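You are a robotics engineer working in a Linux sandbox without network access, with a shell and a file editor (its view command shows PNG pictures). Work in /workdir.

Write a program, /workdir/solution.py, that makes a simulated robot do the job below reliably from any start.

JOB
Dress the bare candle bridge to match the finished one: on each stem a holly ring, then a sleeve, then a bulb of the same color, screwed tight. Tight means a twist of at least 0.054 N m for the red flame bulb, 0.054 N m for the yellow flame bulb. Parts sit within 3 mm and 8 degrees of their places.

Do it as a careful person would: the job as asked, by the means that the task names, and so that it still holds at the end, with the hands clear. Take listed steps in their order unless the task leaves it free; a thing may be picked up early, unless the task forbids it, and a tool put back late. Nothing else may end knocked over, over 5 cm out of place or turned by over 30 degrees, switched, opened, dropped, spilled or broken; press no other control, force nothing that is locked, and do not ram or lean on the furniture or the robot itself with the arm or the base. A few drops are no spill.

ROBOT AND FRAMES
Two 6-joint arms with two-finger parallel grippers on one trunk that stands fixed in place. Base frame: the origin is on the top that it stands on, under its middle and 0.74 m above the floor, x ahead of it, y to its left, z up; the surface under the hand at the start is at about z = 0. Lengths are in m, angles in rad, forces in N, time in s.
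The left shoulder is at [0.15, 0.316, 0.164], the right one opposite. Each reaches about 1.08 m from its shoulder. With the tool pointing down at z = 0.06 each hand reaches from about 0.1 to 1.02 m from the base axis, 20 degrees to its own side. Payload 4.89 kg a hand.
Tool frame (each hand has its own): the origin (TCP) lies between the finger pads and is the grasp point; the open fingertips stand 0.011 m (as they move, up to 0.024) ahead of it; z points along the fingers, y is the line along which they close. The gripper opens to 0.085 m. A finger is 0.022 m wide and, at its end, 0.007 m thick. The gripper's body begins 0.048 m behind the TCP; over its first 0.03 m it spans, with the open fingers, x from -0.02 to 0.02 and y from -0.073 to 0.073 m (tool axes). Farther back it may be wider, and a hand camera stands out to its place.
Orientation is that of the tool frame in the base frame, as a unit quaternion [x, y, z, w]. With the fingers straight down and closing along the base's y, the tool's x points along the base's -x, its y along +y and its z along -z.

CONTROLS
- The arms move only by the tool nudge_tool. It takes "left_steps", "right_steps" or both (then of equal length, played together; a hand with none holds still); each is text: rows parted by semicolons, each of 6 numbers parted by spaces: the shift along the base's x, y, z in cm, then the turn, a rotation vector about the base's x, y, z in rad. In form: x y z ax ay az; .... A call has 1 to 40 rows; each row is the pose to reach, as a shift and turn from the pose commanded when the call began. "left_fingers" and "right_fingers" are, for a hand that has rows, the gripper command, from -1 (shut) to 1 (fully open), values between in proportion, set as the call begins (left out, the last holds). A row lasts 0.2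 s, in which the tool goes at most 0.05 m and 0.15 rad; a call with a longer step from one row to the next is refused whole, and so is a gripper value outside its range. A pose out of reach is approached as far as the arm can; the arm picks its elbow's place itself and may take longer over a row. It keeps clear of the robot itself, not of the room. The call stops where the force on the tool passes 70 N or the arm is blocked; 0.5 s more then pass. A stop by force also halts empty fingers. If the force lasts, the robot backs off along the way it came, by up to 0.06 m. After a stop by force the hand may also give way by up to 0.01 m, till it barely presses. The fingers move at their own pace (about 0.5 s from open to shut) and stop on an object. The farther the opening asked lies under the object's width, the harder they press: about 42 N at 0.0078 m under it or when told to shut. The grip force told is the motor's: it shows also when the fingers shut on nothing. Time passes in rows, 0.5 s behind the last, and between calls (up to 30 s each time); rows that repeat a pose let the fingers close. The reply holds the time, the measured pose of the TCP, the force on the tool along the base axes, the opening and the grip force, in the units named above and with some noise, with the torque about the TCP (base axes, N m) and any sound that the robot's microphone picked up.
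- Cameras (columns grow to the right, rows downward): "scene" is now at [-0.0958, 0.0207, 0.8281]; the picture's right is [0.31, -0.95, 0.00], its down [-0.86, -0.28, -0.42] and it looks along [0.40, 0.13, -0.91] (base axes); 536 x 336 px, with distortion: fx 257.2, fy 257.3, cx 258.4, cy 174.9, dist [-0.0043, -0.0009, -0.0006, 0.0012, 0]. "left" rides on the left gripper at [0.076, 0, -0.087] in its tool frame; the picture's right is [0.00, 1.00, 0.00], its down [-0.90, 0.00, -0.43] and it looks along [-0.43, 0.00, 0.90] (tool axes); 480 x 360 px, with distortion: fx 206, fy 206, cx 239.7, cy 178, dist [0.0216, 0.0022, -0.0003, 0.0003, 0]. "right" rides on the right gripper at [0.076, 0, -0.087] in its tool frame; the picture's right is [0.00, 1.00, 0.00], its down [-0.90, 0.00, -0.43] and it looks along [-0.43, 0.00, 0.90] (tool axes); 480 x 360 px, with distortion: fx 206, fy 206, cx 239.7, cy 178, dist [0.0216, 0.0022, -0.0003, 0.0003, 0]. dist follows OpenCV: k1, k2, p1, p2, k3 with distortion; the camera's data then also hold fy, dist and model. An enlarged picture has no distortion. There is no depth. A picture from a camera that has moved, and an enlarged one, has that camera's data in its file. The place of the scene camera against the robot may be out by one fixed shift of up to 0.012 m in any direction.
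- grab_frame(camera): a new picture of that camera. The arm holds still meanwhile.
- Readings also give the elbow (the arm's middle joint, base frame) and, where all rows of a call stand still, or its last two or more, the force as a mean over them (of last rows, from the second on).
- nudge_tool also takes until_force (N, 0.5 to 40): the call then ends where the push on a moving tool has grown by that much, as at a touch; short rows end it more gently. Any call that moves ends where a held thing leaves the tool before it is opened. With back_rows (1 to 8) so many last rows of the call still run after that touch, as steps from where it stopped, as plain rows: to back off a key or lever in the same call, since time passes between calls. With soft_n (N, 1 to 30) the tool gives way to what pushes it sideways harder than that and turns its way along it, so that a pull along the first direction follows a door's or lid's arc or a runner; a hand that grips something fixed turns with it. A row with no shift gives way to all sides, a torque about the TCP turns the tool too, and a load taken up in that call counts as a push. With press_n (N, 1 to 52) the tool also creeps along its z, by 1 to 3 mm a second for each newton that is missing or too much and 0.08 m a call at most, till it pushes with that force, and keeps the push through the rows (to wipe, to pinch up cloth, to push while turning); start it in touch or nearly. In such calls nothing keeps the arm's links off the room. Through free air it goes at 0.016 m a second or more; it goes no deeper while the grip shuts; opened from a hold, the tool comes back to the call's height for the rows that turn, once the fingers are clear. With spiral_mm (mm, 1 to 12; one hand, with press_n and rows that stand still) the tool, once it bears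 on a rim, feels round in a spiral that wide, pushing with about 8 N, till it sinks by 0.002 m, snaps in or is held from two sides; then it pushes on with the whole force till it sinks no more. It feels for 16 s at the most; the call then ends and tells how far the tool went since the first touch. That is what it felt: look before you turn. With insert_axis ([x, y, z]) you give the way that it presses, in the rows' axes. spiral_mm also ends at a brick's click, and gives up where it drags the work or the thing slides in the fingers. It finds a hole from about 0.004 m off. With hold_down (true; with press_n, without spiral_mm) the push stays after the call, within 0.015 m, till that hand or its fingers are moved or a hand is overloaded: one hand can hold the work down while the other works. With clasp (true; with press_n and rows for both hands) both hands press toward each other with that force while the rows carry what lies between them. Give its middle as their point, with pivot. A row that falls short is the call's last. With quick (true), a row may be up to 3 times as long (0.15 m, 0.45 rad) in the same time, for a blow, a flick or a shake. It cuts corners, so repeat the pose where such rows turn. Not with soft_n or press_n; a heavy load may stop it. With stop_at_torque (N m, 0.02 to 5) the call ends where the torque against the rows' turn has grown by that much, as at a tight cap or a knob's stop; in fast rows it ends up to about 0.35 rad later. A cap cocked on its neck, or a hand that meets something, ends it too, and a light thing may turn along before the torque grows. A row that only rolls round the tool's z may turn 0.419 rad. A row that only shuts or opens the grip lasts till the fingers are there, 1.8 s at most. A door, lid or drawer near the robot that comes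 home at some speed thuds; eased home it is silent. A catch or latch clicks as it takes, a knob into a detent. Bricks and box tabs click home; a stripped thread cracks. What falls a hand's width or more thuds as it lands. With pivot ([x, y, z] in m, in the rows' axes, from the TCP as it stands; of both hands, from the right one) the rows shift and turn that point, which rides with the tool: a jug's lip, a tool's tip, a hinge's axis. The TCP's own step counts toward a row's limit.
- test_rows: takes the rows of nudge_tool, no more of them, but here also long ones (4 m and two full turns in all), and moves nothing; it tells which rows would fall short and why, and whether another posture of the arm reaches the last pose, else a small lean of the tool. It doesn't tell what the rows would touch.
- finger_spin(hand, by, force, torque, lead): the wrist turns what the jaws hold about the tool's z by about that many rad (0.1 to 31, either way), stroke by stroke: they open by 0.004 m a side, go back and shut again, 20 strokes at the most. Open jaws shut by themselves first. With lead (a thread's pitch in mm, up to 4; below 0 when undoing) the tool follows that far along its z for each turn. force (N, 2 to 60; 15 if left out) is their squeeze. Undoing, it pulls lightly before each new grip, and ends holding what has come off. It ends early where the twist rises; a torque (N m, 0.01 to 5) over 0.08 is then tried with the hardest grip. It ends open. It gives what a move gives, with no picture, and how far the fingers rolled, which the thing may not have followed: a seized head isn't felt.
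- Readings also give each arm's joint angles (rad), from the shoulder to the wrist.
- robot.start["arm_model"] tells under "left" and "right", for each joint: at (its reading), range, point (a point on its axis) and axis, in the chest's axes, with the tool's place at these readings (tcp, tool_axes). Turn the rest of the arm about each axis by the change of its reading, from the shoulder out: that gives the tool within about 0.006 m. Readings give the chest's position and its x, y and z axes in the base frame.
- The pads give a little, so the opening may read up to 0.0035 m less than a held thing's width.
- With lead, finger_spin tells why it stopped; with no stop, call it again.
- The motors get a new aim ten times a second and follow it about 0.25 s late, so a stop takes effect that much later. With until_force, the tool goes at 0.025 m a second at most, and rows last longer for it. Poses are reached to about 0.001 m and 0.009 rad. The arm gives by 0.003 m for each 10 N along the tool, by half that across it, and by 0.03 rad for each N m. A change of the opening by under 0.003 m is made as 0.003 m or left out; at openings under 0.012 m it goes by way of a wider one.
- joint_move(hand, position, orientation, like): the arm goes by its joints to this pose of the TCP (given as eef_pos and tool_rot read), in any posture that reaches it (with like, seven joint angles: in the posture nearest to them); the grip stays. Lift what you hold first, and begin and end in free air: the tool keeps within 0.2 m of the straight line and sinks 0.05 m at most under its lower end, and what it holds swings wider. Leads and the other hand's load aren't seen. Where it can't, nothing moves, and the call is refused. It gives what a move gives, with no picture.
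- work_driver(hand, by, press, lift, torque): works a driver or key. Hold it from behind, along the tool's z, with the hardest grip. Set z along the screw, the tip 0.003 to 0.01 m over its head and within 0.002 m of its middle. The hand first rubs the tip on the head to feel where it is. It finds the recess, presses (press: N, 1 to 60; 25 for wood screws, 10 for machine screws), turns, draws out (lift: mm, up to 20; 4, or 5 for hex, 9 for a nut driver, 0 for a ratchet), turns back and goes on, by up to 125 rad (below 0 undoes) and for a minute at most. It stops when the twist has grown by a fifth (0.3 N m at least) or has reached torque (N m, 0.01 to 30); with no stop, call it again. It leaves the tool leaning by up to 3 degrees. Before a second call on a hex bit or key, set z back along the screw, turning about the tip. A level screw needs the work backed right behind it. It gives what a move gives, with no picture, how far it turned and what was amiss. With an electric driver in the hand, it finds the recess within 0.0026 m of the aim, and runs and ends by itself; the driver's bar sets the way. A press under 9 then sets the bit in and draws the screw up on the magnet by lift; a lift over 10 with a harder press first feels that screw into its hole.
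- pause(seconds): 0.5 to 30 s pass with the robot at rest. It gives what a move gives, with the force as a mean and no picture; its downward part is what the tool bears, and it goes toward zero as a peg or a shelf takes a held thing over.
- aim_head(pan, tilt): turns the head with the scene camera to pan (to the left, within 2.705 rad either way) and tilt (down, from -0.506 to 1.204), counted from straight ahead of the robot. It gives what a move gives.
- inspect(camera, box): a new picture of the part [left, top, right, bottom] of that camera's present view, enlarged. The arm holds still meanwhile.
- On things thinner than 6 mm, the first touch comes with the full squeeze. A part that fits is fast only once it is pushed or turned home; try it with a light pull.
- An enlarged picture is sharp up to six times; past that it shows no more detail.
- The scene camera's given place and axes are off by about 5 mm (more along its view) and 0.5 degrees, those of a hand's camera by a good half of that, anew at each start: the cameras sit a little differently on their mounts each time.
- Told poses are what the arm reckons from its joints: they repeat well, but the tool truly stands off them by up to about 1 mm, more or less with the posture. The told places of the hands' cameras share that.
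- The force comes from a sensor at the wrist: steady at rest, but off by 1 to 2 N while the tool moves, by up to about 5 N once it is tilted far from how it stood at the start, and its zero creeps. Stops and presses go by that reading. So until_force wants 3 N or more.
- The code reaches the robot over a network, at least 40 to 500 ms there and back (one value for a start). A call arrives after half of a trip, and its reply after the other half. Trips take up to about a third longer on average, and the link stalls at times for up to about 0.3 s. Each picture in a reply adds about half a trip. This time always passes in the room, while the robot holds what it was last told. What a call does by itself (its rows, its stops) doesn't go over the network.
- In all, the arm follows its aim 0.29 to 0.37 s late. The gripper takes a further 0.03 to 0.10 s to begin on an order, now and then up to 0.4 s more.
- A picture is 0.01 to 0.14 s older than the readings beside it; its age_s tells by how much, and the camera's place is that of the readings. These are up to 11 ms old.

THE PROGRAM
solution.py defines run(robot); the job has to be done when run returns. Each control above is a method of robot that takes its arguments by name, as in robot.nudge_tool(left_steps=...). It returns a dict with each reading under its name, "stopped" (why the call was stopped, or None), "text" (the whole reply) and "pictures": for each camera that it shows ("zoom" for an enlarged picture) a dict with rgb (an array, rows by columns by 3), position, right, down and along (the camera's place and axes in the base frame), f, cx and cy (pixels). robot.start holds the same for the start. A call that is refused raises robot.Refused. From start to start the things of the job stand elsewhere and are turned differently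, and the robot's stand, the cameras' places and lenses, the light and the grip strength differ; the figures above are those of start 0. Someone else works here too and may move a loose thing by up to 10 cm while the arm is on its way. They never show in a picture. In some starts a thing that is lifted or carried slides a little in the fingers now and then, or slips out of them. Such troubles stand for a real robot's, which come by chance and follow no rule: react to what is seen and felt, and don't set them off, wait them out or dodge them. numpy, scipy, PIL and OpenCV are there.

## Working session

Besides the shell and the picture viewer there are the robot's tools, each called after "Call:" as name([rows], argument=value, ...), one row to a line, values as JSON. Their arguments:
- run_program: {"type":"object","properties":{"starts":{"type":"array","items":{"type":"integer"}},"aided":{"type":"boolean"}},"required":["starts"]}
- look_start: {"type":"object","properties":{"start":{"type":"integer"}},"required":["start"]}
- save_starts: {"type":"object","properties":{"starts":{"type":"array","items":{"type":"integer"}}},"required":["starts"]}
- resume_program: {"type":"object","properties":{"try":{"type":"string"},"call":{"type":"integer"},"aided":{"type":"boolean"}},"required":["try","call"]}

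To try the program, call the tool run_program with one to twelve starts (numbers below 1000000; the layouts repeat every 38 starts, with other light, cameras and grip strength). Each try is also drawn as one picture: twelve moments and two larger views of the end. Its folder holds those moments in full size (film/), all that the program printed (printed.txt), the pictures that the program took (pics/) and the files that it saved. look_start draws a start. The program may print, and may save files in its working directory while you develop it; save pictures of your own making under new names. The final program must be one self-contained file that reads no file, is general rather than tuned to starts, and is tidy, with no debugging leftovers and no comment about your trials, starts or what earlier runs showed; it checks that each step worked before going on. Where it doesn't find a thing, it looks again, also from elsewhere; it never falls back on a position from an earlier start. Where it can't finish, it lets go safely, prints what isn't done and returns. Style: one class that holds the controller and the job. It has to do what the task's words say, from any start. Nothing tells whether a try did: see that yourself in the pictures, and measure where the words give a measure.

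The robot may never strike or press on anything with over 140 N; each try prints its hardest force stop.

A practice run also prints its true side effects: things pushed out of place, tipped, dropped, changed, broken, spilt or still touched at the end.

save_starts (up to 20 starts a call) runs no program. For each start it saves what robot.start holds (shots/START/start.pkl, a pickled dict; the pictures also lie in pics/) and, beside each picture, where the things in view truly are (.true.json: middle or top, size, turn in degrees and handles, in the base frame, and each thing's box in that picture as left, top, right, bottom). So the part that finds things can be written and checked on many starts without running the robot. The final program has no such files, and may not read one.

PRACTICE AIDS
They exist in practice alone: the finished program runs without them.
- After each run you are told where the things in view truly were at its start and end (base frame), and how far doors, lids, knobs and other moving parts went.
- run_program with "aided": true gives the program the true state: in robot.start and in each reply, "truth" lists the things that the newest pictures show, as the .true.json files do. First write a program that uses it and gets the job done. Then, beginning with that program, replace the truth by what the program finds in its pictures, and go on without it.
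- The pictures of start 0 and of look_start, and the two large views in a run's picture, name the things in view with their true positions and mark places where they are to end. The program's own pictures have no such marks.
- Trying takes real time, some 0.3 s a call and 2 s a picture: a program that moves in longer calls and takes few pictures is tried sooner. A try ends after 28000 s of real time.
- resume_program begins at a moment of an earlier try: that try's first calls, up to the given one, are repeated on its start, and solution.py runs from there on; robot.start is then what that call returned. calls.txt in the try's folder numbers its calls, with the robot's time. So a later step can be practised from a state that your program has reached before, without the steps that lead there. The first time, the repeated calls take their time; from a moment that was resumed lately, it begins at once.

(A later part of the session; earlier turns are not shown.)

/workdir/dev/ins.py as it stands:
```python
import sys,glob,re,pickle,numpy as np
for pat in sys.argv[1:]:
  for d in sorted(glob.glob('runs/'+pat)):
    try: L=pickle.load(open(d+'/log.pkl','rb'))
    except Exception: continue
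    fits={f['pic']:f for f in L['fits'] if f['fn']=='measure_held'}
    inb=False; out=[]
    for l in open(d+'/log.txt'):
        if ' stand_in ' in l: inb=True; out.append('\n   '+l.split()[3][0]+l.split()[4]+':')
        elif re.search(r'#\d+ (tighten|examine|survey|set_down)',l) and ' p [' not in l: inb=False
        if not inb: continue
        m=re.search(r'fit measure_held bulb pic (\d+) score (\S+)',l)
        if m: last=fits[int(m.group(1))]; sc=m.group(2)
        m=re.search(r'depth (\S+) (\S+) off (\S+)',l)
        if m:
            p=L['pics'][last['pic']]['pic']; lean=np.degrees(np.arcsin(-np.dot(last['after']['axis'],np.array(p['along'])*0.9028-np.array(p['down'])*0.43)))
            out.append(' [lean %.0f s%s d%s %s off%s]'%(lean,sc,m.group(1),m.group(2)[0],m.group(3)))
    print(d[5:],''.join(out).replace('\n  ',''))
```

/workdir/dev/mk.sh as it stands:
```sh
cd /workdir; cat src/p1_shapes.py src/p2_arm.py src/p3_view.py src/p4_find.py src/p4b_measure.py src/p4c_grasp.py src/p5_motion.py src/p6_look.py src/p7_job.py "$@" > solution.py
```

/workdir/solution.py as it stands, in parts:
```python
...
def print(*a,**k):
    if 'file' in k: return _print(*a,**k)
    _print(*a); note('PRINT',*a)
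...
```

Call:
run_program(starts=[397,779,1160,1541,1924,2305,2687,3068,3450,3831,4212,4594])

```text
start 397: the program ran to its end; ended at 857 s after 309 calls; force stops 0; side effects: none; picture: runs/043_start397/film.png
truly, at the start (base frame, m): bare candle bridge middle [0.405, 0.008, 0.071], turned 157.0 degrees; holly ring middle [0.343, 0.199, 0.006], turned -40.0 degrees; short candle sleeve middle [0.2, 0.206, 0.03], turned 34.0 degrees; holly ring middle [0.197, 0.117, 0.006], turned -43.0 degrees; tall candle sleeve middle [0.307, 0.334, 0.043], turned 158.0 degrees; holly ring middle [0.177, 0.021, 0.006], turned 93.0 degrees; short candle sleeve middle [0.209, 0.41, 0.03], turned 68.0 degrees; red flame bulb middle [0.205, -0.288, 0.011], turned -162.0 degrees; yellow flame bulb middle [0.174, -0.106, 0.011], turned 101.0 degrees; red flame bulb middle [0.404, -0.224, 0.011], turned -43.0 degrees; finished candle bridge middle [0.61, 0.07, 0.093], turned -90.0 degrees; peg board middle [0.38, 0.33, 0.013], turned -90.0 degrees; bulb holder middle [0.31, -0.19, 0.01], turned -90.0 degrees
truly, at the end (base frame, m): bare candle bridge middle [0.405, 0.008, 0.071], turned 157.0 degrees; holly ring middle [0.482, -0.025, 0.03], turned -10.0 degrees; short candle sleeve middle [0.483, -0.025, 0.066], turned 3.0 degrees; holly ring middle [0.327, 0.041, 0.03], turned 151.0 degrees; tall candle sleeve middle [0.404, 0.008, 0.099], turned -173.0 degrees; holly ring middle [0.405, 0.008, 0.05], turned 92.0 degrees; short candle sleeve middle [0.327, 0.042, 0.066], turned 128.0 degrees; red flame bulb middle [0.326, 0.041, 0.113], turned -104.0 degrees; yellow flame bulb middle [0.405, 0.008, 0.158], turned 14.0 degrees; red flame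 bulb middle [0.483, -0.025, 0.113], turned 26.0 degrees
The bulb on stem 1 is tight at 0.14 N m.
The bulb on stem 3 is tight at 0.22 N m.
The bulb on stem 2 is tight at 0.12 N m.

start 779: the program ran to its end; ended at 888 s after 308 calls; force stops 0; side effects: none; picture: runs/043_start779/film.png
truly, at the start (base frame, m): bare candle bridge middle [0.297, 0.058, 0.071], turned 83.0 degrees; holly ring middle [0.306, 0.458, 0.006], turned -166.0 degrees; short candle sleeve middle [-0.002, 0.185, 0.03], turned 156.0 degrees; holly ring middle [0.403, 0.327, 0.006], turned 60.0 degrees; tall candle sleeve middle [0.174, 0.068, 0.043], turned -171.0 degrees; holly ring middle [0.132, 0.269, 0.006], turned -11.0 degrees; short candle sleeve middle [0.213, 0.187, 0.03], turned -8.0 degrees; red flame bulb middle [0.217, -0.256, 0.011], turned -70.0 degrees; yellow flame bulb middle [0.003, -0.13, 0.011], turned 141.0 degrees; red flame bulb middle [0.164, 0.003, 0.011], turned 160.0 degrees; peg board middle [0.23, 0.38, 0.013], turned -90.0 degrees; finished candle bridge middle [0.46, 0.12, 0.093], turned -90.0 degrees
truly, at the end (base frame, m): bare candle bridge middle [0.296, 0.059, 0.071], turned 83.0 degrees; holly ring middle [0.297, 0.059, 0.05], turned 178.0 degrees; short candle sleeve middle [0.307, 0.143, 0.066], turned -143.0 degrees; holly ring middle [0.285, -0.025, 0.03], turned -76.0 degrees; tall candle sleeve middle [0.296, 0.059, 0.099], turned -156.0 degrees; holly ring middle [0.307, 0.143, 0.03], turned 110.0 degrees; short candle sleeve middle [0.286, -0.025, 0.066], turned -52.0 degrees; red flame bulb middle [0.307, 0.144, 0.113], turned 32.0 degrees; yellow flame bulb middle [0.296, 0.059, 0.158], turned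 -116.0 degrees; red flame bulb middle [0.286, -0.025, 0.113], turned 96.0 degrees
Trying again: the fingers did not get hold of the ring.
Trying again: the ring is no longer where it was.
The bulb on stem 1 is tight at 0.23 N m.
The bulb on stem 3 is tight at 0.22 N m.
The bulb on stem 2 is tight at 0.22 N m.

start 1160: the program ran to its end; ended at 933 s after 326 calls; force stops 0; side effects: none; picture: runs/043_start1160/film.png
truly, at the start (base frame, m): bare candle bridge middle [0.253, -0.121, 0.071], turned 178.0 degrees; holly ring middle [0.008, 0.098, 0.006], turned -74.0 degrees; short candle sleeve middle [0.228, 0.243, 0.03], turned -163.0 degrees; holly ring middle [0.164, -0.018, 0.006], turned 108.0 degrees; tall candle sleeve middle [0.232, 0.172, 0.043], turned -49.0 degrees; holly ring middle [0.408, 0.143, 0.006], turned -148.0 degrees; short candle sleeve middle [0.455, 0.033, 0.03], turned 96.0 degrees; red flame bulb middle [0.43, -0.226, 0.011], turned 140.0 degrees; yellow flame bulb middle [0.174, -0.249, 0.011], turned 146.0 degrees; red flame bulb middle [0.399, -0.433, 0.011], turned -58.0 degrees; finished candle bridge middle [0.56, -0.13, 0.093], turned -90.0 degrees; peg board middle [0.33, 0.13, 0.013], turned -90.0 degrees; bulb holder middle [0.26, -0.39, 0.01], turned -90.0 degrees
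truly, at the end (base frame, m): bare candle bridge middle [0.253, -0.123, 0.071], turned 177.0 degrees; holly ring middle [0.338, -0.126, 0.03], turned -59.0 degrees; short candle sleeve middle [0.168, -0.119, 0.066], turned -103.0 degrees; holly ring middle [0.253, -0.123, 0.05], turned 122.0 degrees; tall candle sleeve middle [0.253, -0.122, 0.099], turned -33.0 degrees; holly ring middle [0.168, -0.119, 0.03], turned 72.0 degrees; short candle sleeve middle [0.337, -0.127, 0.066], turned 80.0 degrees; red flame bulb middle [0.168, -0.118, 0.113], turned 18.0 degrees; yellow flame bulb middle [0.253, -0.123, 0.158], turned -17.0 degrees; red flame bulb middle [0.338, -0.127, 0.113], turned -105.0 degrees
Trying again: the ring is no longer where it was.
Trying again: the ring is no longer where it was.
The bulb on stem 1 is tight at 0.22 N m.
The bulb on stem 3 is tight at 0.16 N m.
The bulb on stem 2 is tight at 0.18 N m.

start 1541: the program ran to its end; ended at 884 s after 346 calls; force stops 0; side effects: none; picture: runs/043_start1541/film.png
truly, at the start (base frame, m): bare candle bridge middle [0.421, -0.048, 0.071], turned -26.0 degrees; holly ring middle [0.164, 0.201, 0.006], turned -90.0 degrees; short candle sleeve middle [0.569, 0.127, 0.03], turned 150.0 degrees; holly ring middle [0.372, 0.389, 0.006], turned -136.0 degrees; tall candle sleeve middle [0.311, 0.149, 0.043], turned -71.0 degrees; holly ring middle [0.156, -0.012, 0.006], turned 4.0 degrees; short candle sleeve middle [0.295, 0.268, 0.03], turned 59.0 degrees; red flame bulb middle [0.149, -0.291, 0.011], turned 77.0 degrees; yellow flame bulb middle [0.411, -0.3, 0.011], turned 58.0 degrees; red flame bulb middle [0.249, -0.154, 0.011], turned -52.0 degrees; finished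 candle bridge middle [0.61, -0.08, 0.093], turned -90.0 degrees; bulb holder middle [0.31, -0.34, 0.01], turned -90.0 degrees; peg board middle [0.38, 0.18, 0.013], turned -90.0 degrees
truly, at the end (base frame, m): bare candle bridge middle [0.422, -0.047, 0.071], turned -25.0 degrees; holly ring middle [0.499, -0.084, 0.03], turned -121.0 degrees; short candle sleeve middle [0.345, -0.01, 0.066], turned 135.0 degrees; holly ring middle [0.422, -0.047, 0.05], turned 151.0 degrees; tall candle sleeve middle [0.422, -0.046, 0.099], turned -85.0 degrees; holly ring middle [0.345, -0.011, 0.03], turned -116.0 degrees; short candle sleeve middle [0.498, -0.083, 0.066], turned 15.0 degrees; red flame bulb middle [0.345, -0.01, 0.113], turned 1.0 degrees; yellow flame bulb middle [0.422, -0.047, 0.158], turned -43.0 degrees; red flame bulb middle [0.498, -0.083, 0.113], turned 127.0 degrees
The bulb on stem 1 is tight at 0.13 N m.
The bulb on stem 3 is tight at 0.13 N m.
The bulb on stem 2 is tight at 0.22 N m.

start 1924: the program ran to its end; ended at 973 s after 336 calls; force stops 0; side effects: none; picture: runs/043_start1924/film.png
truly, at the start (base frame, m): bare candle bridge middle [0.339, -0.152, 0.071], turned -88.0 degrees; short candle sleeve middle [0.023, 0.249, 0.03], turned -52.0 degrees; holly ring middle [0.107, 0.026, 0.006], turned 108.0 degrees; tall candle sleeve middle [0.36, 0.238, 0.043], turned 129.0 degrees; holly ring middle [0.157, -0.062, 0.006], turned 68.0 degrees; short candle sleeve middle [0.132, 0.204, 0.03], turned -111.0 degrees; red flame bulb middle [0.377, 0.051, 0.011], turned -99.0 degrees; yellow flame bulb middle [0.162, -0.145, 0.011], turned 162.0 degrees; red flame bulb middle [0.276, -0.327, 0.011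], turned -36.0 degrees; finished candle bridge middle [0.51, -0.03, 0.093], turned -90.0 degrees; peg board middle [0.28, 0.23, 0.013], turned -90.0 degrees
truly, at the end (base frame, m): bare candle bridge middle [0.338, -0.151, 0.071], turned -89.0 degrees; holly ring middle [0.339, -0.236, 0.03], turned -176.0 degrees; short candle sleeve middle [0.336, -0.066, 0.066], turned 23.0 degrees; holly ring middle [0.338, -0.151, 0.05], turned 137.0 degrees; tall candle sleeve middle [0.338, -0.151, 0.099], turned 157.0 degrees; holly ring middle [0.336, -0.066, 0.03], turned -136.0 degrees; short candle sleeve middle [0.34, -0.236, 0.066], turned -50.0 degrees; red flame bulb middle [0.34, -0.236, 0.113], turned 165.0 degrees; yellow flame bulb middle [0.338, -0.151, 0.158], turned 61.0 degrees; red flame bulb middle [0.336, -0.066, 0.113], turned 26.0 degrees
The bulb on stem 1 is tight at 0.21 N m.
The bulb on stem 3 is tight at 0.26 N m.
The bulb on stem 2 is tight at 0.14 N m.

start 2305: the program ran to its end; ended at 903 s after 311 calls; force stops 0; side effects: none; picture: runs/043_start2305/film.png
truly, at the start (base frame, m): bare candle bridge middle [0.382, -0.058, 0.071], turned -2.0 degrees; holly ring middle [0.254, 0.28, 0.006], turned 149.0 degrees; short candle sleeve middle [0.25, 0.046, 0.03], turned -16.0 degrees; holly ring middle [0.465, 0.049, 0.006], turned -70.0 degrees; tall candle sleeve middle [0.399, 0.048, 0.043], turned -83.0 degrees; holly ring middle [0.108, 0.034, 0.006], turned 106.0 degrees; short candle sleeve middle [0.307, 0.16, 0.03], turned 47.0 degrees; red flame bulb middle [0.445, -0.487, 0.011], turned 13.0 degrees; yellow flame bulb middle [0.283, -0.21, 0.011], turned -179.0 degrees; red flame bulb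 middle [0.376, -0.204, 0.011], turned 95.0 degrees; peg board middle [0.38, 0.18, 0.013], turned -90.0 degrees; finished candle bridge middle [0.61, -0.08, 0.093], turned -90.0 degrees; bulb holder middle [0.31, -0.34, 0.01], turned -90.0 degrees
truly, at the end (base frame, m): bare candle bridge middle [0.382, -0.059, 0.071], turned -2.0 degrees; holly ring middle [0.467, -0.061, 0.03], turned -151.0 degrees; short candle sleeve middle [0.467, -0.061, 0.066], turned -1.0 degrees; holly ring middle [0.298, -0.056, 0.03], turned 155.0 degrees; tall candle sleeve middle [0.382, -0.059, 0.099], turned -53.0 degrees; holly ring middle [0.382, -0.059, 0.05], turned 136.0 degrees; short candle sleeve middle [0.297, -0.056, 0.066], turned -27.0 degrees; red flame bulb middle [0.297, -0.056, 0.113], turned -74.0 degrees; yellow flame bulb middle [0.382, -0.059, 0.158], turned -43.0 degrees; red flame bulb middle [0.467, -0.061, 0.113], turned 58.0 degrees
The bulb on stem 1 is tight at 0.29 N m.
The bulb on stem 2 is tight at 0.20 N m.
The bulb on stem 3 is tight at 0.12 N m.

start 2687: the program ran to its end; ended at 865 s after 313 calls; force stops 0; side effects: none; picture: runs/043_start2687/film.png
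truly, at the start (base frame, m): bare candle bridge middle [0.411, 0.046, 0.071], turned 112.0 degrees; holly ring middle [0.481, 0.426, 0.006], turned -29.0 degrees; short candle sleeve middle [0.24, 0.125, 0.03], turned 53.0 degrees; holly ring middle [0.244, 0.252, 0.006], turned 83.0 degrees; tall candle sleeve middle [0.288, 0.084, 0.043], turned 80.0 degrees; holly ring middle [0.208, -0.064, 0.006], turned 32.0 degrees; short candle sleeve middle [0.163, 0.1, 0.03], turned -72.0 degrees; red flame bulb middle [0.205, -0.206, 0.011], turned 50.0 degrees; yellow flame bulb middle [0.408, -0.179, 0.011], turned -126.0 degrees; red flame bulb middle [0.224, -0.26, 0.011], turned -12.0 degrees; peg board middle [0.38, 0.28, 0.013], turned -90.0 degrees; finished candle bridge middle [0.61, 0.02, 0.093], turned -90.0 degrees; bulb holder middle [0.31, -0.24, 0.01], turned -90.0 degrees
truly, at the end (base frame, m): bare candle bridge middle [0.411, 0.046, 0.071], turned 112.0 degrees; holly ring middle [0.443, -0.032, 0.03], turned -135.0 degrees; short candle sleeve middle [0.443, -0.032, 0.066], turned 54.0 degrees; holly ring middle [0.411, 0.046, 0.05], turned 82.0 degrees; tall candle sleeve middle [0.411, 0.047, 0.099], turned 79.0 degrees; holly ring middle [0.379, 0.125, 0.03], turned -122.0 degrees; short candle sleeve middle [0.379, 0.126, 0.066], turned -102.0 degrees; red flame bulb middle [0.443, -0.032, 0.113], turned 44.0 degrees; yellow flame bulb middle [0.411, 0.046, 0.158], turned 7.0 degrees; red flame bulb middle [0.379, 0.125, 0.113], turned -30.0 degrees
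The bulb on stem 1 is tight at 0.15 N m.
The bulb on stem 3 is tight at 0.28 N m.
The bulb on stem 2 is tight at 0.17 N m.

start 3068: the program ran to its end; ended at 932 s after 336 calls; force stops 0; side effects: none; picture: runs/043_start3068/film.png
truly, at the start (base frame, m): bare candle bridge middle [0.365, -0.097, 0.071], turned 175.0 degrees; holly ring middle [0.515, 0.105, 0.006], turned 70.0 degrees; short candle sleeve middle [0.199, 0.313, 0.03], turned 50.0 degrees; holly ring middle [0.142, -0.04, 0.006], turned 79.0 degrees; tall candle sleeve middle [0.424, -0.009, 0.043], turned -61.0 degrees; holly ring middle [0.439, 0.086, 0.006], turned -173.0 degrees; short candle sleeve middle [0.18, 0.053, 0.03], turned -43.0 degrees; red flame bulb middle [0.159, -0.276, 0.011], turned 111.0 degrees; yellow flame bulb middle [0.306, -0.196, 0.011], turned 52.0 degrees; red flame bulb middle [0.358, -0.26, 0.011], turned 165.0 degrees; finished candle bridge middle [0.56, -0.13, 0.093], turned -90.0 degrees; peg board middle [0.33, 0.13, 0.013], turned -90.0 degrees; bulb holder middle [0.26, -0.39, 0.01], turned -90.0 degrees
truly, at the end (base frame, m): bare candle bridge middle [0.365, -0.097, 0.071], turned 175.0 degrees; holly ring middle [0.449, -0.104, 0.03], turned 41.0 degrees; short candle sleeve middle [0.28, -0.091, 0.066], turned -22.0 degrees; holly ring middle [0.365, -0.098, 0.05], turned 63.0 degrees; tall candle sleeve middle [0.365, -0.098, 0.099], turned -28.0 degrees; holly ring middle [0.28, -0.091, 0.03], turned 37.0 degrees; short candle sleeve middle [0.449, -0.104, 0.066], turned -33.0 degrees; red flame bulb middle [0.28, -0.09, 0.113], turned -80.0 degrees; yellow flame bulb middle [0.365, -0.097, 0.158],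 turned -27.0 degrees; red flame bulb middle [0.45, -0.104, 0.113], turned 136.0 degrees
The bulb on stem 1 is tight at 0.12 N m.
The bulb on stem 2 is tight at 0.22 N m.
The bulb on stem 3 is tight at 0.15 N m.

start 3450: the program ran to its end; ended at 892 s after 321 calls; force stops 0; side effects: none; picture: runs/043_start3450/film.png
truly, at the start (base frame, m): bare candle bridge middle [0.415, -0.043, 0.071], turned 6.0 degrees; holly ring middle [0.477, 0.26, 0.006], turned -30.0 degrees; short candle sleeve middle [0.328, 0.387, 0.03], turned -115.0 degrees; holly ring middle [0.179, 0.091, 0.006], turned 17.0 degrees; tall candle sleeve middle [0.246, 0.197, 0.043], turned -36.0 degrees; holly ring middle [0.274, 0.293, 0.006], turned 132.0 degrees; short candle sleeve middle [0.358, -0.174, 0.03], turned 156.0 degrees; red flame bulb middle [0.238, -0.033, 0.011], turned 83.0 degrees; yellow flame bulb middle [0.097, -0.203, 0.011], turned 168.0 degrees; red flame bulb middle [0.403, -0.285, 0.011], turned 22.0 degrees; finished candle bridge middle [0.61, -0.03, 0.093], turned -90.0 degrees; peg board middle [0.38, 0.23, 0.013], turned -90.0 degrees; bulb holder middle [0.31, -0.29, 0.01], turned -90.0 degrees
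truly, at the end (base frame, m): bare candle bridge middle [0.414, -0.044, 0.071], turned 6.0 degrees; holly ring middle [0.33, -0.052, 0.03], turned -166.0 degrees; short candle sleeve middle [0.33, -0.052, 0.066], turned 170.0 degrees; holly ring middle [0.499, -0.036, 0.03], turned 136.0 degrees; tall candle sleeve middle [0.414, -0.044, 0.099], turned -81.0 degrees; holly ring middle [0.414, -0.043, 0.05], turned 86.0 degrees; short candle sleeve middle [0.499, -0.035, 0.066], turned -167.0 degrees; red flame bulb middle [0.499, -0.035, 0.113], turned -100.0 degrees; yellow flame bulb middle [0.414, -0.044, 0.158], turned -180.0 degrees; red flame bulb middle [0.33, -0.052, 0.113], turned -107.0 degrees
Trying again: the ring is no longer where it was.
Trying again: the ring is no longer where it was.
The bulb on stem 1 is tight at 0.14 N m.
The bulb on stem 3 is tight at 0.15 N m.
The bulb on stem 2 is tight at 0.19 N m.

start 3831: the program ran to its end; ended at 837 s after 303 calls; force stops 0; side effects: none; picture: runs/043_start3831/film.png
truly, at the start (base frame, m): bare candle bridge middle [0.305, -0.068, 0.071], turned -91.0 degrees; holly ring middle [0.158, 0.278, 0.006], turned -23.0 degrees; short candle sleeve middle [0.204, 0.199, 0.03], turned -109.0 degrees; holly ring middle [0.21, 0.0, 0.006], turned -118.0 degrees; tall candle sleeve middle [0.198, 0.124, 0.043], turned -58.0 degrees; holly ring middle [0.437, -0.092, 0.006], turned 109.0 degrees; short candle sleeve middle [0.313, 0.109, 0.03], turned -122.0 degrees; red flame bulb middle [0.405, 0.031, 0.011], turned 172.0 degrees; yellow flame bulb middle [0.183, -0.122, 0.011], turned -113.0 degrees; red flame bulb middle [0.19, -0.229, 0.011], turned 17.0 degrees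; finished candle bridge middle [0.61, -0.08, 0.093], turned -90.0 degrees; peg board middle [0.38, 0.18, 0.013], turned -90.0 degrees
truly, at the end (base frame, m): bare candle bridge middle [0.307, -0.069, 0.071], turned -90.0 degrees; holly ring middle [0.307, -0.07, 0.05], turned -43.0 degrees; short candle sleeve middle [0.306, -0.154, 0.066], turned -106.0 degrees; holly ring middle [0.307, -0.154, 0.03], turned -119.0 degrees; tall candle sleeve middle [0.307, -0.07, 0.099], turned -48.0 degrees; holly ring middle [0.307, 0.015, 0.03], turned -73.0 degrees; short candle sleeve middle [0.307, 0.015, 0.066], turned -92.0 degrees; red flame bulb middle [0.306, -0.154, 0.113], turned -12.0 degrees; yellow flame bulb middle [0.307, -0.069, 0.158], turned -48.0 degrees; red flame bulb middle [0.307, 0.016, 0.113], turned -28.0 degrees
The bulb on stem 1 is tight at 0.26 N m.
The bulb on stem 3 is tight at 0.21 N m.
The bulb on stem 2 is tight at 0.27 N m.

start 4212: the program ran to its end; ended at 899 s after 311 calls; force stops 0; side effects: none; picture: runs/043_start4212/film.png
truly, at the start (base frame, m): bare candle bridge middle [0.329, 0.154, 0.071], turned -92.0 degrees; holly ring middle [0.483, 0.248, 0.006], turned 170.0 degrees; short candle sleeve middle [0.2, 0.432, 0.03], turned 153.0 degrees; holly ring middle [0.095, 0.164, 0.006], turned -105.0 degrees; tall candle sleeve middle [0.29, 0.399, 0.043], turned -160.0 degrees; holly ring middle [0.433, 0.13, 0.006], turned 115.0 degrees; short candle sleeve middle [0.486, 0.115, 0.03], turned 95.0 degrees; red flame bulb middle [0.204, 0.012, 0.011], turned -180.0 degrees; yellow flame bulb middle [0.392, -0.02, 0.011], turned 84.0 degrees; red flame bulb middle [0.148, -0.284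, 0.011], turned -103.0 degrees; finished candle bridge middle [0.61, 0.12, 0.093], turned -90.0 degrees; bulb holder middle [0.31, -0.14, 0.01], turned -90.0 degrees; peg board middle [0.38, 0.38, 0.013], turned -90.0 degrees
truly, at the end (base frame, m): bare candle bridge middle [0.329, 0.154, 0.071], turned -92.0 degrees; holly ring middle [0.332, 0.238, 0.03], turned -144.0 degrees; short candle sleeve middle [0.332, 0.239, 0.066], turned -147.0 degrees; holly ring middle [0.329, 0.154, 0.05], turned -88.0 degrees; tall candle sleeve middle [0.329, 0.154, 0.099], turned -129.0 degrees; holly ring middle [0.326, 0.068, 0.03], turned -35.0 degrees; short candle sleeve middle [0.326, 0.068, 0.066], turned 35.0 degrees; red flame bulb middle [0.326, 0.069, 0.113], turned -16.0 degrees; yellow flame bulb middle [0.329, 0.154, 0.158], turned -91.0 degrees; red flame bulb middle [0.332, 0.239, 0.113], turned -26.0 degrees
The bulb on stem 1 is tight at 0.19 N m.
The bulb on stem 3 is tight at 0.18 N m.
The bulb on stem 2 is tight at 0.20 N m.

start 4594: the program ran to its end; ended at 1027 s after 331 calls; force stops 0; side effects: none; picture: runs/043_start4594/film.png
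truly, at the start (base frame, m): bare candle bridge middle [0.278, -0.032, 0.071], turned 176.0 degrees; holly ring middle [0.372, 0.406, 0.006], turned -152.0 degrees; short candle sleeve middle [0.261, 0.069, 0.03], turned -145.0 degrees; holly ring middle [0.098, 0.23, 0.006], turned 179.0 degrees; tall candle sleeve middle [0.216, 0.235, 0.043], turned -160.0 degrees; holly ring middle [0.109, 0.154, 0.006], turned -122.0 degrees; short candle sleeve middle [0.375, 0.152, 0.03], turned -168.0 degrees; red flame bulb middle [0.089, -0.148, 0.011], turned -105.0 degrees; yellow flame bulb middle [0.35, -0.229, 0.011], turned -19.0 degrees; red flame bulb middle [-0.009, -0.141, 0.011], turned -48.0 degrees; finished candle bridge middle [0.51, 0.02, 0.093], turned -90.0 degrees; peg board middle [0.28, 0.28, 0.013], turned -90.0 degrees
truly, at the end (base frame, m): bare candle bridge middle [0.278, -0.031, 0.071], turned 176.0 degrees; holly ring middle [0.278, -0.031, 0.05], turned 127.0 degrees; short candle sleeve middle [0.363, -0.036, 0.066], turned -131.0 degrees; holly ring middle [0.193, -0.025, 0.03], turned 81.0 degrees; tall candle sleeve middle [0.278, -0.031, 0.099], turned -103.0 degrees; holly ring middle [0.363, -0.037, 0.03], turned -108.0 degrees; short candle sleeve middle [0.194, -0.025, 0.066], turned 86.0 degrees; red flame bulb middle [0.193, -0.025, 0.113], turned 47.0 degrees; yellow flame bulb middle [0.278, -0.031, 0.158], turned 0.0 degrees; red flame bulb middle [0.363, -0.036, 0.113], turned -30.0 degrees
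The bulb on stem 1 is tight at 0.15 N m.
The bulb on stem 3 is tight at 0.13 N m.
The bulb on stem 2 is tight at 0.25 N m.
```

```bash
cd /workdir; python3 dev/ins.py '043_*' | cut -c1-260; grep -A14 "stand_in" runs/043_start397/log.txt | head -11 | cut -c1-150; cat runs/043_*/log.txt | grep "fit tighten" | awk '{print $8}' | sort -n | head -5 | tr '\n' ' '; cat runs/043_*/log.txt | grep "fit measure_held bulb" | awk '{print $8}' | sort -n | head -5 | tr '\n' ' '; cat runs/043_*/log.txt | grep "fit slip_on" | awk '{print $8}' | sort -n | head -5 | tr '\n' ' '; echo; cat runs/04[03]_*/log.txt runs/038_*/log.txt| grep "depth .* False" | wc -l; grep -B9 "PRINT Trying again: the fingers" runs/043_start779/log.txt | cut -c1-170;  grep -A4 "PRINT Trying again: the fingers" runs/043_start779/log.txt | cut -c1-170
```

```text
043_start1160  r0: [lean 14 s0.76 d5.3 T off-0.0] r2: [lean 22 s0.84 d4.5 T off-0.1] l1: [lean 22 s0.68 d4.7 T off0.5]
043_start1541  l0: [lean 21 s0.76 d-0.4 F off0.2] [lean 21 s0.79 d4.6 T off1.1] l2: [lean 22 s0.78 d6.0 T off0.4] l1: [lean 23 s0.73 d5.1 T off0.5]
043_start1924  l0: [lean 22 s0.82 d5.1 T off-0.1] l2: [lean 22 s0.79 d4.3 T off0.4] l1: [lean 22 s0.67 d4.4 T off0.3]
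043_start2305  l0: [lean 22 s0.84 d4.8 T off0.5] l1: [lean 23 s0.84 d4.4 T off0.7] r2: [lean 22 s0.82 d5.3 T off0.4]
043_start2687  l0: [lean 22 s0.83 d4.7 T off0.3] l2: [lean 20 s0.84 d3.4 T off0.2] l1: [lean 23 s0.78 d4.3 T off1.0]
043_start3068  l0: [lean 21 s0.83 d2.9 T off-0.3] l1: [lean 22 s0.82 d4.6 T off0.7] l2: [lean 14 s0.81 d5.4 T off0.1]
043_start3450  r0: [lean 22 s0.89 d4.6 T off0.1] r2: [lean 22 s0.82 d5.2 T off0.1] l1: [lean 22 s0.54 d2.5 T off0.4]
043_start3831  r0: [lean 22 s0.76 d6.3 T off0.1] r2: [lean 21 s0.81 d4.6 T off-0.0] r1: [lean 22 s0.83 d-0.2 F off0.6] [lean 22 s0.81 d5.3 T off1.5]
043_start397  l0: [lean 22 s0.84 d4.9 T off0.9] l2: [lean 23 s0.83 d4.2 T off0.6] l1: [lean 4 s0.70 d5.1 T off0.6]
043_start4212  l0: [lean 22 s0.85 d5.0 T off0.5] l2: [lean 31 s0.77 d4.9 T off0.7] l1: [lean 22 s0.74 d5.0 T off0.4]
043_start4594  l0: [lean 20 s0.65 d2.0 T off-0.6] l2: [lean 22 s0.85 d4.6 T off0.6] l1: [lean 22 s0.71 d5.4 T off1.0]
043_start779  l0: [lean 23 s0.89 d4.8 T off0.2] l2: [lean 22 s0.80 d4.8 T off0.3] l1: [lean 23 s0.60 d4.9 T off0.7]
 400.8 #194 stand_in left 0
 408.6   fit measure_held bulb pic 73 score 0.84 at [484.2, -26.1, 165.8] dfoot [0.3, -0.1, 0.2] daxis 0.8 z 1.000
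 408.6   fit locate_stem socket pic 74 score 0.74 at [483.8, -25.4, 97.0] dfoot [0.0, -0.0, 0.0] daxis 0.0 z 1.000
 408.6 #197 lower_onto left
 412.6   #199 lower_onto p [493.2, -9.1, 134.0] F [-1.5, -2.3, 1.5] Tz 0.03 gap 0.0216
 414.6   #200 lower_onto p [492.5, -10.3, 126.3] F [-2.3, -2.6, 2.5] Tz 0.09 gap 0.0216 stopped in row 7 (left hand): the force on the tool changed by
 416.1   #201 lower_onto p [492.5, -10.3, 126.4] F [-2.1, -2.7, 1.5] Tz 0.07 gap 0.0216 stopped in row 4 (left hand): the force on the tool changed by
 417.4   depth 4.9 True off 0.9
 419.2   #203 set_fingers p [492.6, -10.3, 126.3] F [-2.3, -2.8, 1.3] Tz 0.08 gap 0.0316
 420.9 #204 tighten left 0
 426.2   fit tighten bulb pic 75 score 0.88 at [484.5, -25.2, 119.2] dfoot [0.2, 0.3, -0.3] daxis 1.0 z 1.000
0.49 0.72 0.74 0.76 0.78 0.54 0.60 0.60 0.62 0.65 0.73 0.75 0.79 0.79 0.79 
3
 185.8   fit slip_on ring pic 39 score 1.00 at [286.0, -25.4, 30.4] dfoot [-0.4, 0.8, 0.4] daxis 0.5 z 1.000
 185.8 #79 examine left ('ring', None, 0.012, [306.8, 457.6, 6.0], [0.01, -0.0, 1.0])
 191.6   fit examine ring pic 41 score 0.99 at [306.5, 458.9, 7.0] dfoot [0.3, 0.8, 1.0] daxis 0.8 z 1.000
 191.6 #82 pick left ('ring', None, 0.012, [306.5, 458.9, 6.0], [0.01, -0.01, 1.0])
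 196.2   fit pick ring pic 42 score 0.99 at [306.3, 459.0, 6.4] dfoot [-0.2, 0.2, 0.4] daxis 0.2 z 1.000
 199.0   #85 pick p [312.8, 458.6, 36.8] F [0.7, 1.5, 0.1] Tz 0.12 gap 0.0601
 200.8   #86 pick p [311.5, 459.5, 24.2] F [0.9, 0.8, 1.2] Tz 0.06 gap 0.0605
 202.6   #87 set_fingers p [312.2, 459.7, 25.2] F [1.2, 1.5, 4.4] Tz 0.16 gap 0.0443
 205.2   #88 set_fingers p [312.2, 459.6, 25.2] F [0.3, 1.6, 0.0] Tz 0.12 gap 0.0592
 208.2 PRINT Trying again: the fingers did not get hold of the ring.
 208.2 PRINT Trying again: the fingers did not get hold of the ring.
 208.2 #90 examine left ('ring', None, 0.012, [131.4, 266.9, 6.0], [-0.0, 0.0, 1.0])
 212.8   fit examine ring pic 44 score 0.96 at [131.6, 268.8, 6.9] dfoot [0.1, 0.5, 0.9] daxis 0.9 z 1.000
 212.8 #93 pick left ('ring', None, 0.012, [131.6, 268.9, 6.0], [0.01, -0.01, 1.0])
 219.1   fit pick ring pic 45 score 0.99 at [131.1, 269.2, 6.2] dfoot [-0.5, 0.3, 0.2] daxis 0.1 z 1.000
```

```bash
cd /workdir && sh dev/mk.sh && wc -l solution.py && grep -n "open(\|imwrite\|truth\|pickle\|np.save\|log(" solution.py | head; python3 -c "import ast;ast.parse(open('solution.py').read());print('ok')"; cp solution.py sol_044.py; ls
```

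```text
1844 solution.py
504:    logs = np.log(cv2.GaussianBlur(view.rgb.astype(np.float32), (0, 0), blur) + 8)
835:    logs = np.log(colours + 15)
ok
dev
pics
runs
shots
sol_039.py
sol_044.py
solution.py
src
src_bak030
src_bak038
start0
```

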